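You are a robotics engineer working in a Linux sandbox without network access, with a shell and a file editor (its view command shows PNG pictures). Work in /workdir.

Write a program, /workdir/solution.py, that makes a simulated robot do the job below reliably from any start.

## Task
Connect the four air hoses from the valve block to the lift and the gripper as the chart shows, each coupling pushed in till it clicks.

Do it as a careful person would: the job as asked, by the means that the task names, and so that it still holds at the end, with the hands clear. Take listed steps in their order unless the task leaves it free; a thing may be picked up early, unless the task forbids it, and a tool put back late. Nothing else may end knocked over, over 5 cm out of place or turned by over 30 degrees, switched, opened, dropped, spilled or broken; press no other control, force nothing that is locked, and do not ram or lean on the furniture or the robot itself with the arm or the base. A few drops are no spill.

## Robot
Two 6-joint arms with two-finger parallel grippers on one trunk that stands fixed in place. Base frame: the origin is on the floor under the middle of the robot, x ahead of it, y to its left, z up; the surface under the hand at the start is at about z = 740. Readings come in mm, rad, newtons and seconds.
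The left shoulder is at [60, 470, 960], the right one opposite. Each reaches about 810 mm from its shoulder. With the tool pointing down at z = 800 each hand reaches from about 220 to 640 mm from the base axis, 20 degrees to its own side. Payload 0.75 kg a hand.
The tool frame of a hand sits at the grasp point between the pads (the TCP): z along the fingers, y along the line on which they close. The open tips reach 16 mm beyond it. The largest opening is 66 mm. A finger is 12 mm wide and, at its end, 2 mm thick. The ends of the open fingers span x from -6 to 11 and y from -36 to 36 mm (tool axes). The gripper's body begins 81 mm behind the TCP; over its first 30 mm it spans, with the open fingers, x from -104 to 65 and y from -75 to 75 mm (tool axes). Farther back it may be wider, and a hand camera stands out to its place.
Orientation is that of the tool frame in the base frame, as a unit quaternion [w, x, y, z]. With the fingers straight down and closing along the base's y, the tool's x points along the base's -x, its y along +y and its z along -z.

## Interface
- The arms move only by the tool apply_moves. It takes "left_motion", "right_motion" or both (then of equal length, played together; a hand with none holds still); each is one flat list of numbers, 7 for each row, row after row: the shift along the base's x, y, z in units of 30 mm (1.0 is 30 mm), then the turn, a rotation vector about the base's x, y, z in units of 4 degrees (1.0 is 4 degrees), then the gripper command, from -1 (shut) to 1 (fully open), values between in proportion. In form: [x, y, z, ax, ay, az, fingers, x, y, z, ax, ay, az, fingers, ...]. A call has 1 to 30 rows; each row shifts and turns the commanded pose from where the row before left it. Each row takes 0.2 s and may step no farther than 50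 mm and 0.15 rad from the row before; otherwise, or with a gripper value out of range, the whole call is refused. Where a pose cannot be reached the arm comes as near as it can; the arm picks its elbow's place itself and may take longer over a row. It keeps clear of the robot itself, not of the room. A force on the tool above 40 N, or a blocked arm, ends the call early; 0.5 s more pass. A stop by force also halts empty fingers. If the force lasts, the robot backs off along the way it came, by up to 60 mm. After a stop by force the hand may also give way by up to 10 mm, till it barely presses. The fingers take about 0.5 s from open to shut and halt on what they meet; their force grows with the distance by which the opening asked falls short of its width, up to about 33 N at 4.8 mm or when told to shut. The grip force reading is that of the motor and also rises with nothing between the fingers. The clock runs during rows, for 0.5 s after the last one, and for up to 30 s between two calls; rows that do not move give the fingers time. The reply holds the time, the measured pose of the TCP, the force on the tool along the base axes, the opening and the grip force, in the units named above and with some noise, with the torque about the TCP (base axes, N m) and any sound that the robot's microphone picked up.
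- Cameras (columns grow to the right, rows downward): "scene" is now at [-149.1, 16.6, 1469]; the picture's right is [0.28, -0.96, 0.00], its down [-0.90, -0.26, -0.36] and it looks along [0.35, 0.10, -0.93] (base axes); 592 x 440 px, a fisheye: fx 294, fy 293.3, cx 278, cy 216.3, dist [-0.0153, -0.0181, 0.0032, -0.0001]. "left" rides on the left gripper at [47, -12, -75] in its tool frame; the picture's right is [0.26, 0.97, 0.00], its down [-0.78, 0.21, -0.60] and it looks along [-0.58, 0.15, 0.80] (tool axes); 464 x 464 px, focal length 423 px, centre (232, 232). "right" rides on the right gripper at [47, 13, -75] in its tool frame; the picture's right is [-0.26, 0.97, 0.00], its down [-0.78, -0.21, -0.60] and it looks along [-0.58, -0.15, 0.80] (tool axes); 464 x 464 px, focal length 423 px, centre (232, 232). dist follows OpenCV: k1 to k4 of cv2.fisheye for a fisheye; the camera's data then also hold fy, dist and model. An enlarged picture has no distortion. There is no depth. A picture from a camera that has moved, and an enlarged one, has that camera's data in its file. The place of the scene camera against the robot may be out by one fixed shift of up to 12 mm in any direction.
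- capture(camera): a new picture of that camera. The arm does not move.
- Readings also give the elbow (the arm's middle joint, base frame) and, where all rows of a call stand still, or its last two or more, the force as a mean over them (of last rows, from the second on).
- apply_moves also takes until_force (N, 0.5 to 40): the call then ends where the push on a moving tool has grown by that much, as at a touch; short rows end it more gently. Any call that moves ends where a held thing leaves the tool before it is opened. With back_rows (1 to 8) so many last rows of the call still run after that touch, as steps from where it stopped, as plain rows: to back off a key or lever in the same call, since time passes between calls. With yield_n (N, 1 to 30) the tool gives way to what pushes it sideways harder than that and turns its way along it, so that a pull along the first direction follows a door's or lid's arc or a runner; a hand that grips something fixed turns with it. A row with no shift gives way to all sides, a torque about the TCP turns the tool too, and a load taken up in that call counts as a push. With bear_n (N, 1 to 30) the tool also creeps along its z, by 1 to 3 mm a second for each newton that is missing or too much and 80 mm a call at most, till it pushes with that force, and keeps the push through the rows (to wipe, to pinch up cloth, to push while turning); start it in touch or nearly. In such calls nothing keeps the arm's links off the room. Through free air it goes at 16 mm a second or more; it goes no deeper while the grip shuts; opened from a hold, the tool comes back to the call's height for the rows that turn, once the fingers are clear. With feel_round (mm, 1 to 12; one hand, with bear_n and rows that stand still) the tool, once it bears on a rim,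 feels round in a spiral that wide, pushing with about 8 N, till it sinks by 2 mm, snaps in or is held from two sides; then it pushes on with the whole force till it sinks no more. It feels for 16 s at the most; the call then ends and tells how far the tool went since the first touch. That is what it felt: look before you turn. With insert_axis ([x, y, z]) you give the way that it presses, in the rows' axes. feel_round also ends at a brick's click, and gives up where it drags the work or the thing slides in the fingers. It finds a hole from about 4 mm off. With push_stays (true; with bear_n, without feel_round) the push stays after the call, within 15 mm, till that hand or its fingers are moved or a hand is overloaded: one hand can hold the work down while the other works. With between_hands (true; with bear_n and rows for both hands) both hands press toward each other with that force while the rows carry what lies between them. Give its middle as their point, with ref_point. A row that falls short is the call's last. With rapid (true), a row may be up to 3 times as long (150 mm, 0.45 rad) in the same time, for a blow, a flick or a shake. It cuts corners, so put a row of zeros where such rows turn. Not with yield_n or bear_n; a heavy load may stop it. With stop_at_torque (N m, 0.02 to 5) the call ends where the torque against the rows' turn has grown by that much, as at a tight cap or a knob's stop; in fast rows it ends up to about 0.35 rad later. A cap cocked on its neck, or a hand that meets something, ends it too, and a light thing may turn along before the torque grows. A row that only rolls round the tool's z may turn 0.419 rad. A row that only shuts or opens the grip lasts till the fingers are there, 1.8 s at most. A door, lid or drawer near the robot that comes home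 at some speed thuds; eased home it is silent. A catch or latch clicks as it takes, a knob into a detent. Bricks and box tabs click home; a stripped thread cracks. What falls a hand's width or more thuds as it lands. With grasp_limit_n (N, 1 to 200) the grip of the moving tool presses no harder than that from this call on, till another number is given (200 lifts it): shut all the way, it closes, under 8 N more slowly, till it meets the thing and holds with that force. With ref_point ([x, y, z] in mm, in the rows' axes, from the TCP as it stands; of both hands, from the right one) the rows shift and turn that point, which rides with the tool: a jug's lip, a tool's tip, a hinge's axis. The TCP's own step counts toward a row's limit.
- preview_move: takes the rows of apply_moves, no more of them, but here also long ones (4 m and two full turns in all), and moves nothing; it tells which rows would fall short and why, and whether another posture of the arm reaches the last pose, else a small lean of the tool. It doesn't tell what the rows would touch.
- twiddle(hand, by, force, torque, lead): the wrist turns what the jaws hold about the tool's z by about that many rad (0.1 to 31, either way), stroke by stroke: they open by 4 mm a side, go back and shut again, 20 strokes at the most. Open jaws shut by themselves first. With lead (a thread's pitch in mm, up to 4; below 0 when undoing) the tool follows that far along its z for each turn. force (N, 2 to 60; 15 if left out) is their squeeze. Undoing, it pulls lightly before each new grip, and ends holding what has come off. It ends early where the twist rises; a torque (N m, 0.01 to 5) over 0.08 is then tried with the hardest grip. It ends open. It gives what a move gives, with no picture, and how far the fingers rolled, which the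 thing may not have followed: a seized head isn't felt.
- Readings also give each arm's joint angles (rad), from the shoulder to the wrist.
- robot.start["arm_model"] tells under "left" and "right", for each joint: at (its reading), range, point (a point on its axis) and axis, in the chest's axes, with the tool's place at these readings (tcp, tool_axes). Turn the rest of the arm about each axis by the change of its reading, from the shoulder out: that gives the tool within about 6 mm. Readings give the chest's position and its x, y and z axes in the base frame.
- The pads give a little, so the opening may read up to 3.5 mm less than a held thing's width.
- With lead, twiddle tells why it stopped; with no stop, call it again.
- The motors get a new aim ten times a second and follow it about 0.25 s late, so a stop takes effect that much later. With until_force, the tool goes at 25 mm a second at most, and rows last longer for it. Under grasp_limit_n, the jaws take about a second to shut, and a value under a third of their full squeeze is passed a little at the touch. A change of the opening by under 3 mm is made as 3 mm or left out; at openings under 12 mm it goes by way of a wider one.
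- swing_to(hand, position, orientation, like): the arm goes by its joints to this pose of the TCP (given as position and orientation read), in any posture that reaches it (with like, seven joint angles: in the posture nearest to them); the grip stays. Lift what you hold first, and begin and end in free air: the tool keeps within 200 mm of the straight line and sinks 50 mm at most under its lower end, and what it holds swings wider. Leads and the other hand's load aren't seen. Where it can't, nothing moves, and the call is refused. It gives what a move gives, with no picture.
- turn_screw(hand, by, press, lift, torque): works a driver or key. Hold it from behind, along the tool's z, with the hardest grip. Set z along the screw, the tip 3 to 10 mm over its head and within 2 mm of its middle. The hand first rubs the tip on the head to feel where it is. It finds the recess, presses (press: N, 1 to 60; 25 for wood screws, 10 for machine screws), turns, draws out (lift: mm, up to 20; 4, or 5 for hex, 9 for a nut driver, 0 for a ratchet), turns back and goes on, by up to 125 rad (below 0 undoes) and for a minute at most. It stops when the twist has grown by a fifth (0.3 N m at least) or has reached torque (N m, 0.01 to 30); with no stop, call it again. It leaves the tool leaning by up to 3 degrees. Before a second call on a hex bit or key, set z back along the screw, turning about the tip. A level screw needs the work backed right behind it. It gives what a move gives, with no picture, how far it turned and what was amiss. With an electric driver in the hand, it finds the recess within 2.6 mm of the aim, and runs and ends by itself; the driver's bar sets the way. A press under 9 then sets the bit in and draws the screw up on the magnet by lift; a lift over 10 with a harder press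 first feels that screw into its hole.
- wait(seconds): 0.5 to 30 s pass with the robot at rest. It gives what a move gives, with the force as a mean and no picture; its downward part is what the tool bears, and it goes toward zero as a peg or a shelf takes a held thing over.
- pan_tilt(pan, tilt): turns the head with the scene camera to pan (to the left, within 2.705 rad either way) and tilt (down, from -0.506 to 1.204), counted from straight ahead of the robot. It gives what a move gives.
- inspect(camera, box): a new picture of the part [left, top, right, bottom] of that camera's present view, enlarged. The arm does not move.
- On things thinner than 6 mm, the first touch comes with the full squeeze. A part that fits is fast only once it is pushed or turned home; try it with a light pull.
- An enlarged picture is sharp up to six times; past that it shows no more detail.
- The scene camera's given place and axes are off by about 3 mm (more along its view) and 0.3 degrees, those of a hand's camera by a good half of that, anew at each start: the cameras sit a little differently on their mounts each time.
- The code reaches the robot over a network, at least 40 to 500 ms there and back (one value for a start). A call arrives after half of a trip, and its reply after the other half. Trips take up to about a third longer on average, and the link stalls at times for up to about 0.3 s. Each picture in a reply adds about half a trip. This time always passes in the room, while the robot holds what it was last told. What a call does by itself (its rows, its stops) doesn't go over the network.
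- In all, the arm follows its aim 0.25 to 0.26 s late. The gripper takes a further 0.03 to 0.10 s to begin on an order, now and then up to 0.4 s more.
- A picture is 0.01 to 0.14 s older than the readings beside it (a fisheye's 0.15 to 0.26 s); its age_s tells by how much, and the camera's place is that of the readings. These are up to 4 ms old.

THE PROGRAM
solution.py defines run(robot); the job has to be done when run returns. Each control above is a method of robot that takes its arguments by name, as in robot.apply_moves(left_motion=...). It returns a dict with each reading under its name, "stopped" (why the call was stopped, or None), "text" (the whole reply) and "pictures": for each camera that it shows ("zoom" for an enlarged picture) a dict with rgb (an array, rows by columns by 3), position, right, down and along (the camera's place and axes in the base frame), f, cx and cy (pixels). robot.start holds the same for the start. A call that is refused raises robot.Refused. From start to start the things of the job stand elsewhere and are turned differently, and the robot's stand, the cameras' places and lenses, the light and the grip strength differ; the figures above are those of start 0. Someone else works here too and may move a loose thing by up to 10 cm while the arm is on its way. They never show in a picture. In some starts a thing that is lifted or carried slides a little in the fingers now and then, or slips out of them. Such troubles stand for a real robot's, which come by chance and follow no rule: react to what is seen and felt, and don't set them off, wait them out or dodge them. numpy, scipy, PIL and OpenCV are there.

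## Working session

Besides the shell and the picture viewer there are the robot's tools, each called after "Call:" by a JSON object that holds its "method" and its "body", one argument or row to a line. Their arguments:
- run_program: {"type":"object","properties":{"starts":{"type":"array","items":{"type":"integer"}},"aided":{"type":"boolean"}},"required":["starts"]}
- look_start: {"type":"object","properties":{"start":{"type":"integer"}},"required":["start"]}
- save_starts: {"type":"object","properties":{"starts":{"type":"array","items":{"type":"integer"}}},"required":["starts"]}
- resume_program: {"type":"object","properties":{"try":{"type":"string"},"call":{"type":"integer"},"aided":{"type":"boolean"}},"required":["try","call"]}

Start 0 reads:
time_s: 0.0
left_position: [320.1, 152.2, 1053.0]
left_orientation: [-0.007, 0.002, 1.0, 0.009]
left_contact_force: [0.5, 0.0, -0.2]
left_ft_torque: [-0.01, -0.06, 0.02]
left_finger_gap: 66.0
left_grasp_force: 0.1
left_joint angles: [0.885, 0.19, 0.0, 1.349, 0.0, 1.625, 0.881]
left_elbow: [133.1, 380.9, 1243.1]
right_position: [372.2, -189.0, 1018.7]
right_orientation: [-0.009, -0.002, 1.0, -0.007]
right_contact_force: [-0.7, 0.3, -0.6]
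right_ft_torque: [0.01, 0.02, -0.01]
right_finger_gap: 66.0
right_grasp_force: 0.1
right_joint angles: [0.733, 0.225, 0.0, 1.414, 0.0, 1.525, 0.728]
right_elbow: [153.0, -386.1, 1239.0]
chest position: [0.2, 0.1, 960.0]
chest axes: [[1.0, 0.0, 0.0], [0.0, 1.0, 0.0], [0.0, 0.0, 1.0]]
head pan, tilt: [0.279, 1.201]
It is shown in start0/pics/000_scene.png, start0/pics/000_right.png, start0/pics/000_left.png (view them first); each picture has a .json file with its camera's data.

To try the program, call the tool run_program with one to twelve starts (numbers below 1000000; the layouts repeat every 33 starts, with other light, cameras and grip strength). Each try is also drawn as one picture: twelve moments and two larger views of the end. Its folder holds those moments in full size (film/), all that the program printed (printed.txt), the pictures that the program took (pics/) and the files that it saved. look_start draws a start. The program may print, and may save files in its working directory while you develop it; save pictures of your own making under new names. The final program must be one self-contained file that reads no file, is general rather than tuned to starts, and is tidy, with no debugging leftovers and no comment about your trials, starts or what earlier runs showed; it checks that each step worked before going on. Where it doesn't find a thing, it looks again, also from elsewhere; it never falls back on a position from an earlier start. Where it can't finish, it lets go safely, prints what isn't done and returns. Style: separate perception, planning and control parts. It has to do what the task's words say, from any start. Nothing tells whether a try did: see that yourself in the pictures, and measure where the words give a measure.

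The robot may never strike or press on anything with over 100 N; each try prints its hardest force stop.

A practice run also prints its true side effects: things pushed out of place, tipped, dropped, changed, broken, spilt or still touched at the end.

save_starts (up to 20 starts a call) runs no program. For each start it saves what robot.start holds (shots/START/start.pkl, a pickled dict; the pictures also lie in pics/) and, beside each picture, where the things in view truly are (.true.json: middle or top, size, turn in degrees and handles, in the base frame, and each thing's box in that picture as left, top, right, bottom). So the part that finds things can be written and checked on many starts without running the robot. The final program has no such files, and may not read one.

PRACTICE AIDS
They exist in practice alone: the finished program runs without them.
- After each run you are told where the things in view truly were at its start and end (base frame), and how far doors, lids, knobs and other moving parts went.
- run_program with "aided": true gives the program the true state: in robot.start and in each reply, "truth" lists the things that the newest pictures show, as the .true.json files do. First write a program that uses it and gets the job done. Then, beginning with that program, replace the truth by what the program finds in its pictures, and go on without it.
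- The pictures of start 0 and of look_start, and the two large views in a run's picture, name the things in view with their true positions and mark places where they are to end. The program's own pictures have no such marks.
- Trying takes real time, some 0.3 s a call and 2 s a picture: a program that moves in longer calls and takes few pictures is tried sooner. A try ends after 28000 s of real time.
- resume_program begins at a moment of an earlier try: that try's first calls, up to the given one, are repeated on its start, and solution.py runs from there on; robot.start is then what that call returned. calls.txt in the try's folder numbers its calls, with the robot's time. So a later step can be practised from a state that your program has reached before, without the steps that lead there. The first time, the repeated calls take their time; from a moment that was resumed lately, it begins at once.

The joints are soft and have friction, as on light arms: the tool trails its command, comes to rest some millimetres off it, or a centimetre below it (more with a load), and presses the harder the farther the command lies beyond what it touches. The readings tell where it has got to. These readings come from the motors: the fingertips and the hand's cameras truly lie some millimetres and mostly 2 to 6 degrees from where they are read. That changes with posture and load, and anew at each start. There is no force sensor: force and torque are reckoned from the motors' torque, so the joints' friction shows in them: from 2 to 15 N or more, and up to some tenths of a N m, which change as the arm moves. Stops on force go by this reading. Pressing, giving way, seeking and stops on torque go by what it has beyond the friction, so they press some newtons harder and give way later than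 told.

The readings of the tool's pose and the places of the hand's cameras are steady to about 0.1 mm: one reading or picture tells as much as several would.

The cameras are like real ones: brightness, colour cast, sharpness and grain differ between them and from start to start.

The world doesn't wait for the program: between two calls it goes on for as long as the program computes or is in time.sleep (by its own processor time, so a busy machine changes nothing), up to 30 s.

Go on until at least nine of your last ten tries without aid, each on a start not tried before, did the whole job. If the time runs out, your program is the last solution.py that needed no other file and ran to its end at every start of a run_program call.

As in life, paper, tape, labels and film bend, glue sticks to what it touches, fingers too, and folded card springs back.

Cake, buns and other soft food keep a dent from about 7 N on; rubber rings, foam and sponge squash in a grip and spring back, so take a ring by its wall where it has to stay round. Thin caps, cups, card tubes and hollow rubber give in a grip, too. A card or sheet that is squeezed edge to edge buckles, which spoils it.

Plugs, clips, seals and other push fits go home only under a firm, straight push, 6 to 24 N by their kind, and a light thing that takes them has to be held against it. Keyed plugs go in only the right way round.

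```bash
cd /workdir && ls -laR . | head -50 && cat start0/pics/*.json; nproc; free -g; python3 -c "import sys, cv2, scipy, numpy; print(sys.version, cv2.__version__, scipy.__version__, numpy.__version__)"
```

```text
.:
total 16
drwxr-xr-x  4 agent agent 4096 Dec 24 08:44 .
drwxr-xr-x 22 root  root  4096 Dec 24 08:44 ..
drwxr-xr-x  2 agent agent 4096 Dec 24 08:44 pics
drwxr-xr-x  3 agent agent 4096 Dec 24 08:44 start0

./pics:
total 8
drwxr-xr-x 2 agent agent 4096 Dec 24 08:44 .
drwxr-xr-x 4 agent agent 4096 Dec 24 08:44 ..

./start0:
total 12
drwxr-xr-x 3 agent agent 4096 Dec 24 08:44 .
drwxr-xr-x 4 agent agent 4096 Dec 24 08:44 ..
drwxr-xr-x 2 agent agent 4096 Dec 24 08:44 pics

./start0/pics:
total 888
drwxr-xr-x 2 agent agent   4096 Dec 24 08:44 .
drwxr-xr-x 3 agent agent   4096 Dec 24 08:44 ..
-rw-r--r-- 1 agent agent    194 Jan  1  1970 000_left.json
-rw-r--r-- 1 agent agent 288919 Jan  1  1970 000_left.png
-rw-r--r-- 1 agent agent    199 Jan  1  1970 000_right.json
-rw-r--r-- 1 agent agent 262258 Jan  1  1970 000_right.png
-rw-r--r-- 1 agent agent    272 Jan  1  1970 000_scene.json
-rw-r--r-- 1 agent agent 331724 Jan  1  1970 000_scene.png
{"position": [273.8, 138.1, 1128.1], "right": [-0.2531, 0.9672, 0.02], "down": [0.7844, 0.1931, 0.5895], "along": [0.5663, 0.1649, -0.8075], "f": 422.8, "cx": 232.0, "cy": 232.0, "age_s": 0.018}{"position": [325.5, -176.2, 1095.2], "right": [0.2523, 0.9675, -0.0183], "down": [0.7865, -0.1939, 0.5864], "along": [0.5637, -0.1624, -0.8098], "f": 422.8, "cx": 232.0, "cy": 232.0, "age_s": 0.023}{"position": [-149.1, 16.6, 1469.0], "right": [0.2754, -0.9613, 0.0], "down": [-0.896, -0.2567, -0.3624], "along": [0.3483, 0.0998, -0.932], "f": 294.0, "cx": 278.0, "cy": 216.3, "fy": 293.3, "dist": [-0.0153, -0.0181, 0.0032, -0.0001], "model":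 "fisheye", "age_s": 0.194}2
               total        used        free      shared  buff/cache   available
Mem:               3           0           3           0           0           3
Swap:              0           0           0
3.13.15 (main, Aug  5 2026, 12:25:43) [GCC 15.3.0] 4.12.0 1.16.1 2.3.5
```

View /workdir/start0/pics/000_scene.png

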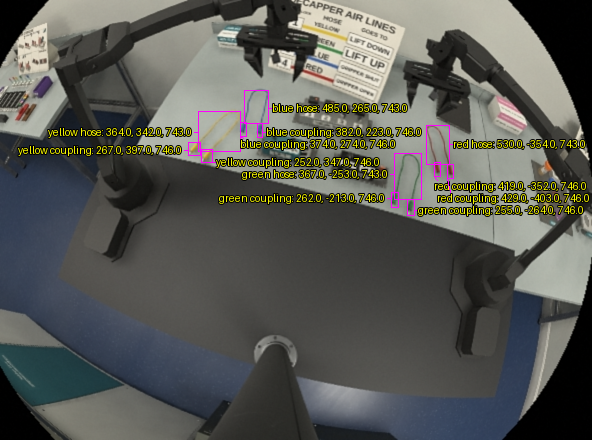

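View /workdir/start0/pics/000_right.png

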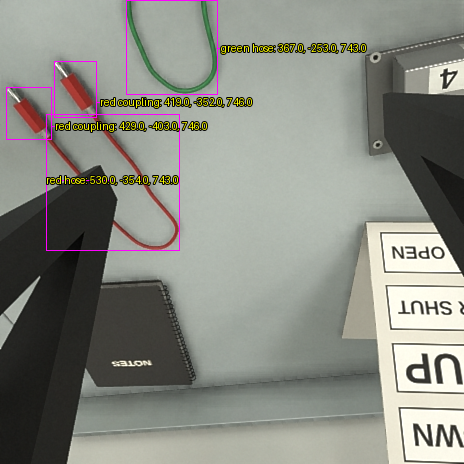

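View /workdir/start0/pics/000_left.png

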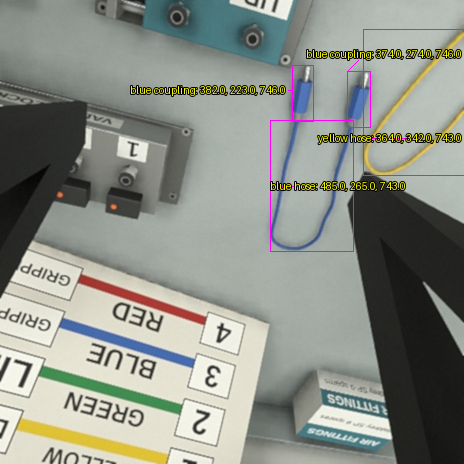

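Call:
{"method": "save_starts", "body": {
  "starts": [0,1,2,3,4,5,6,7,8,9,10,11,12,13,14,15,16,17,18,19]
}}

```text
shots/0: start.pkl, pics/000_scene.true.json, pics/000_right.true.json, pics/000_left.true.json
shots/1: start.pkl, pics/000_scene.true.json, pics/000_right.true.json, pics/000_left.true.json
shots/2: start.pkl, pics/000_scene.true.json, pics/000_right.true.json, pics/000_left.true.json
shots/3: start.pkl, pics/000_scene.true.json, pics/000_right.true.json, pics/000_left.true.json
shots/4: start.pkl, pics/000_scene.true.json, pics/000_right.true.json, pics/000_left.true.json
shots/5: start.pkl, pics/000_scene.true.json, pics/000_right.true.json, pics/000_left.true.json
shots/6: start.pkl, pics/000_scene.true.json, pics/000_right.true.json, pics/000_left.true.json
shots/7: start.pkl, pics/000_scene.true.json, pics/000_right.true.json, pics/000_left.true.json
shots/8: start.pkl, pics/000_scene.true.json, pics/000_right.true.json, pics/000_left.true.json
shots/9: start.pkl, pics/000_scene.true.json, pics/000_right.true.json, pics/000_left.true.json
shots/10: start.pkl, pics/000_scene.true.json, pics/000_right.true.json, pics/000_left.true.json
shots/11: start.pkl, pics/000_scene.true.json, pics/000_right.true.json, pics/000_left.true.json
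shots/12: start.pkl, pics/000_scene.true.json, pics/000_right.true.json, pics/000_left.true.json
shots/13: start.pkl, pics/000_scene.true.json, pics/000_right.true.json, pics/000_left.true.json
shots/14: start.pkl, pics/000_scene.true.json, pics/000_right.true.json, pics/000_left.true.json
shots/15: start.pkl, pics/000_scene.true.json, pics/000_right.true.json, pics/000_left.true.json
shots/16: start.pkl, pics/000_scene.true.json, pics/000_right.true.json, pics/000_left.true.json
shots/17: start.pkl, pics/000_scene.true.json, pics/000_right.true.json, pics/000_left.true.json
shots/18: start.pkl, pics/000_scene.true.json, pics/000_right.true.json, pics/000_left.true.json
shots/19: start.pkl, pics/000_scene.true.json, pics/000_right.true.json, pics/000_left.true.json
```

Call:
{"method": "look_start", "body": {
  "start": 1
}}

```text
time_s: 0.0
left_position: [326.4, 136.2, 1015.9]
left_orientation: [-0.007, 0.001, 1.0, 0.009]
left_contact_force: [-0.1, 0.2, -0.8]
left_ft_torque: [-0.01, -0.02, 0.04]
left_finger_gap: 65.9
left_grasp_force: 0.0
left_joint angles: [0.897, 0.251, 0.0, 1.386, 0.0, 1.527, 0.894]
left_elbow: [142.1, 367.0, 1236.0]
right_position: [273.2, -92.8, 1075.3]
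right_orientation: [-0.005, -0.003, 1.0, -0.009]
right_contact_force: [-0.4, 0.1, -0.6]
right_ft_torque: [0.02, -0.05, 0.0]
right_finger_gap: 65.9
right_grasp_force: 0.1
right_joint angles: [1.056, 0.281, 0.0, 1.145, 0.0, 1.737, 1.051]
right_elbow: [129.0, -347.9, 1231.9]
chest position: [0.0, -0.1, 960.0]
chest axes: [[1.0, 0.0004, 0.0], [-0.0004, 1.0, 0.0], [0.0, 0.0, 1.0]]
head pan, tilt: [-0.187, 0.48]
pictures: runs/002_start1/pics/000_scene.png, runs/002_start1/pics/000_right.png, runs/002_start1/pics/000_left.png
```

```bash
cd /workdir && cat shots/0/pics/000_scene.true.json; echo; python3 -c "
import pickle, pprint
d=pickle.load(open('shots/0/start.pkl','rb'))
for k,v in d.items():
    if k=='pictures':
        for c,p in v.items():
            print(c,{a:(b if a!='rgb' else b.shape) for a,b in p.items()})
    else: print(k, repr(v))
"; ls -R shots/0; pip list 2>/dev/null; fc-list | head -30; which gcc g++ tesseract
```

```text
{"time_s": 0.0, "things": [{"name": "yellow hose", "centre": [364.0, 342.0, 743.0], "corners": [[274.0, 341.0, 746.0], [425.0, 306.0, 742.0], [438.0, 336.0, 742.0], [288.0, 391.0, 746.0]], "top_z": 746.0, "box": [198, 111, 240, 151]}, {"name": "yellow coupling", "centre": [267.0, 397.0, 746.0], "size": [14.0, 12.0, 49.0], "yaw": -106.0, "tilt": 90, "foot_top_z": [740.0, 752.0], "box": [188, 142, 200, 155]}, {"name": "yellow coupling", "centre": [252.0, 347.0, 746.0], "size": [14.0, 12.0, 49.0], "yaw": -106.0, "tilt": 90, "foot_top_z": [740.0, 752.0], "box": [201, 149, 212, 162]}, {"name": "green hose", "centre": [367.0, -253.0, 743.0], "corners": [[277.0, -267.0, 746.0], [433.0, -275.0, 742.0], [437.0, -240.0, 742.0], [285.0, -216.0, 746.0]], "top_z": 746.0, "box": [394, 153, 421, 199]}, {"name": "green coupling", "centre": [262.0, -213.0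, 746.0], "size": [14.0, 12.0, 49.0], "yaw": -98.0, "tilt": 90, "foot_top_z": [740.0, 752.0], "box": [391, 192, 398, 207]}, {"name": "green coupling", "centre": [255.0, -264.0, 746.0], "size": [14.0, 12.0, 49.0], "yaw": -98.0, "tilt": 90, "foot_top_z": [740.0, 752.0], "box": [407, 199, 414, 215]}, {"name": "blue hose", "centre": [485.0, 265.0, 743.0], "corners": [[396.0, 278.0, 746.0], [404.0, 226.0, 746.0], [555.0, 253.0, 742.0], [549.0, 293.0, 742.0]], "top_z": 746.0, "box": [244, 90, 268, 123]}, {"name": "blue coupling", "centre": [374.0, 274.0, 746.0], "size": [14.0, 12.0, 49.0], "yaw": -81.0, "tilt": 90, "foot_top_z": [740.0, 752.0], "box": [240, 122, 246, 136]}, {"name": "blue coupling", "centre": [382.0, 223.0, 746.0], "size": [14.0, 12.0, 49.0], "yaw": -81.0, "tilt": 90, "foot_top_z": [740.0, 752.0], "box": [257, 123, 262, 137]}, {"name": "red hose", "centre": [530.0, -354.0, 743.0], "corners": [[441.0, -347.0, 746.0], [451.0, -398.0, 746.0], [600.0, -357.0, 742.0], [586.0, -317.0, 742.0]], "top_z": 746.0, "box": [426, 125, 449, 164]}, {"name": "red coupling", "centre": [419.0, -352.0, 746.0], "size": [14.0, 12.0, 49.0], "yaw": -78.0, "tilt": 90, "foot_top_z": [740.0, 752.0], "box": [434, 162, 440, 176]}, {"name": "red coupling", "centre": [429.0, -403.0, 746.0], "size": [14.0, 12.0, 49.0], "yaw": -78.0, "tilt": 90, "foot_top_z": [740.0, 752.0], "box": [447, 164, 453, 178]}]}
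stopped None
text 'time_s: 0.0\nleft_position: [320.1, 152.2, 1053.0]\nleft_orientation: [-0.007, 0.002, 1.0, 0.009]\nleft_contact_force: [0.5, 0.0, -0.2]\nleft_ft_torque: [-0.01, -0.06, 0.02]\nleft_finger_gap: 66.0\nleft_grasp_force: 0.1\nleft_joint angles: [0.885, 0.19, 0.0, 1.349, 0.0, 1.625, 0.881]\nleft_elbow: [133.1, 380.9, 1243.1]\nright_position: [372.2, -189.0, 1018.7]\nright_orientation: [-0.009, -0.002, 1.0, -0.007]\nright_contact_force: [-0.7, 0.3, -0.6]\nright_ft_torque: [0.01, 0.02, -0.01]\nright_finger_gap: 66.0\nright_grasp_force: 0.1\nright_joint angles: [0.733, 0.225, 0.0, 1.414, 0.0, 1.525, 0.728]\nright_elbow: [153.0, -386.1, 1239.0]\nchest position: [0.2, 0.1, 960.0]\nchest axes: [[1.0, 0.0, 0.0], [0.0, 1.0, 0.0], [0.0, 0.0, 1.0]]\nhead pan, tilt: [0.279, 1.201]'
time_s 0.0
left_position [320.1, 152.2, 1053.0]
left_orientation [-0.007, 0.002, 1.0, 0.009]
left_contact_force [0.5, 0.0, -0.2]
left_ft_torque [-0.01, -0.06, 0.02]
left_finger_gap 66.0
left_grasp_force 0.1
left_joint angles [0.885, 0.19, 0.0, 1.349, 0.0, 1.625, 0.881]
left_elbow [133.1, 380.9, 1243.1]
right_position [372.2, -189.0, 1018.7]
right_orientation [-0.009, -0.002, 1.0, -0.007]
right_contact_force [-0.7, 0.3, -0.6]
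right_ft_torque [0.01, 0.02, -0.01]
right_finger_gap 66.0
right_grasp_force 0.1
right_joint angles [0.733, 0.225, 0.0, 1.414, 0.0, 1.525, 0.728]
right_elbow [153.0, -386.1, 1239.0]
chest position [0.2, 0.1, 960.0]
chest axes [[1.0, 0.0, 0.0], [0.0, 1.0, 0.0], [0.0, 0.0, 1.0]]
head pan, tilt [0.279, 1.201]
scene {'position': array([-149.1,   16.6, 1469. ]), 'right': array([ 0.2754, -0.9613,  0.    ]), 'down': array([-0.896 , -0.2567, -0.3624]), 'along': array([ 0.3483,  0.0998, -0.932 ]), 'f': 294.0, 'cx': 278.0, 'cy': 216.3, 'fy': 293.3, 'dist': array([-0.0153, -0.0181,  0.0032, -0.0001]), 'model': 'fisheye', 'age_s': 0.194, 'rgb': (440, 592, 3)}
right {'position': array([ 325.5, -176.2, 1095.2]), 'right': array([ 0.2523,  0.9675, -0.0183]), 'down': array([ 0.7865, -0.1939,  0.5864]), 'along': array([ 0.5637, -0.1624, -0.8098]), 'f': 422.8, 'cx': 232.0, 'cy': 232.0, 'age_s': 0.023, 'rgb': (464, 464, 3)}
left {'position': array([ 273.8,  138.1, 1128.1]), 'right': array([-0.2531,  0.9672,  0.02  ]), 'down': array([0.7844, 0.1931, 0.5895]), 'along': array([ 0.5663,  0.1649, -0.8075]), 'f': 422.8, 'cx': 232.0, 'cy': 232.0, 'age_s': 0.018, 'rgb': (464, 464, 3)}
arm_model {'left': {'at': [0.88506, 0.19042, 0.0, 1.34879, 0.00017, 1.62473, 0.88157], 'range': [[-3.05433, 3.05433], [-1.81514, 1.22173], [0.0, 0.0], [0.03491, 3.10669], [-3.05433, 3.05433], [-1.8326, 2.19911], [-3.05433, 3.05433]], 'point': [[60.0, 470.0, -48.0], [60.0, 470.0, 0.0], [60.0, 470.0, 0.0], [133.0, 380.8, 283.3], [259.6, 226.1, 289.6], [322.9, 148.7, 292.7], [321.4, 150.5, 188.0]], 'axis': [[0.0, 0.0, -1.0], [0.774, 0.6332, 0.0], [0.0, 0.0, 0.0], [0.774, 0.6332, 0.0], [-0.6329, 0.7736, -0.0315], [0.774, 0.6332, -0.0001], [0.0143, -0.0173, 0.9997]], 'slides': [False, False, False, False, False, False, False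], 'tcp': [320.1, 152.1, 93.0], 'tool_axes': [[-0.9999, 0.0027, 0.0135], [0.0029, 0.9998, 0.0172], [-0.0135, 0.0173, -0.9998]]}, 'right': {'at': [0.73304, 0.22602, 0.0, 1.41372, 0.00087, 1.52472, 0.7285], 'range': [[-3.05433, 3.05433], [-1.81514, 1.22173], [0.0, 0.0], [0.03491, 3.10669], [-3.05433, 3.05433], [-1.8326, 2.19911], [-3.05433, 3.05433]], 'point': [[60.0, -470.0, -48.1], [60.0, -470.0, 0.0], [60.0, -470.0, 0.0], [153.1, -386.2, 279.0], [301.4, -252.7, 265.2], [375.5, -185.9, 258.4], [373.7, -187.5, 153.6]], 'axis': [[0.0, 0.0, 1.0], [-0.6691, 0.7432, 0.0], [0.0, 0.0, 0.0], [-0.6691, 0.7432, 0.0], [0.7414, 0.6675, -0.0689], [-0.6691, 0.7432, 0.0008], [-0.0176, -0.0147, -0.9997]], 'slides': [False, False, False, False, False, False, False], 'tcp': [372.1, -188.9, 58.7], 'tool_axes': [[-0.9999, -0.0036, 0.0168], [-0.0038, 0.9999, -0.0146], [-0.0168, -0.0147, -0.9998]]}}
shots/0:
pics
start.pkl

shots/0/pics:
000_left.json
000_left.png
000_left.true.json
000_right.json
000_right.png
000_right.true.json
000_scene.json
000_scene.png
000_scene.true.jsonbash: fc-list: command not found
which: no gcc in (/usr/local/sbin:/usr/local/bin:/usr/sbin:/usr/bin:/sbin:/bin)
which: no g++ in (/usr/local/sbin:/usr/local/bin:/usr/sbin:/usr/bin:/sbin:/bin)
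which: no tesseract in (/usr/local/sbin:/usr/local/bin:/usr/sbin:/usr/bin:/sbin:/bin)
```

Call:
{"method": "save_starts", "body": {
  "starts": [20,21,22,23,24,25,26,27,28,29,30,31,32]
}}

```text
shots/20: start.pkl, pics/000_scene.true.json, pics/000_right.true.json, pics/000_left.true.json
shots/21: start.pkl, pics/000_scene.true.json, pics/000_right.true.json, pics/000_left.true.json
shots/22: start.pkl, pics/000_scene.true.json, pics/000_right.true.json, pics/000_left.true.json
shots/23: start.pkl, pics/000_scene.true.json, pics/000_right.true.json, pics/000_left.true.json
shots/24: start.pkl, pics/000_scene.true.json, pics/000_right.true.json, pics/000_left.true.json
shots/25: start.pkl, pics/000_scene.true.json, pics/000_right.true.json, pics/000_left.true.json
shots/26: start.pkl, pics/000_scene.true.json, pics/000_right.true.json, pics/000_left.true.json
shots/27: start.pkl, pics/000_scene.true.json, pics/000_right.true.json, pics/000_left.true.json
shots/28: start.pkl, pics/000_scene.true.json, pics/000_right.true.json, pics/000_left.true.json
shots/29: start.pkl, pics/000_scene.true.json, pics/000_right.true.json, pics/000_left.true.json
shots/30: start.pkl, pics/000_scene.true.json, pics/000_right.true.json, pics/000_left.true.json
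shots/31: start.pkl, pics/000_scene.true.json, pics/000_right.true.json, pics/000_left.true.json
shots/32: start.pkl, pics/000_scene.true.json, pics/000_right.true.json, pics/000_left.true.json
```

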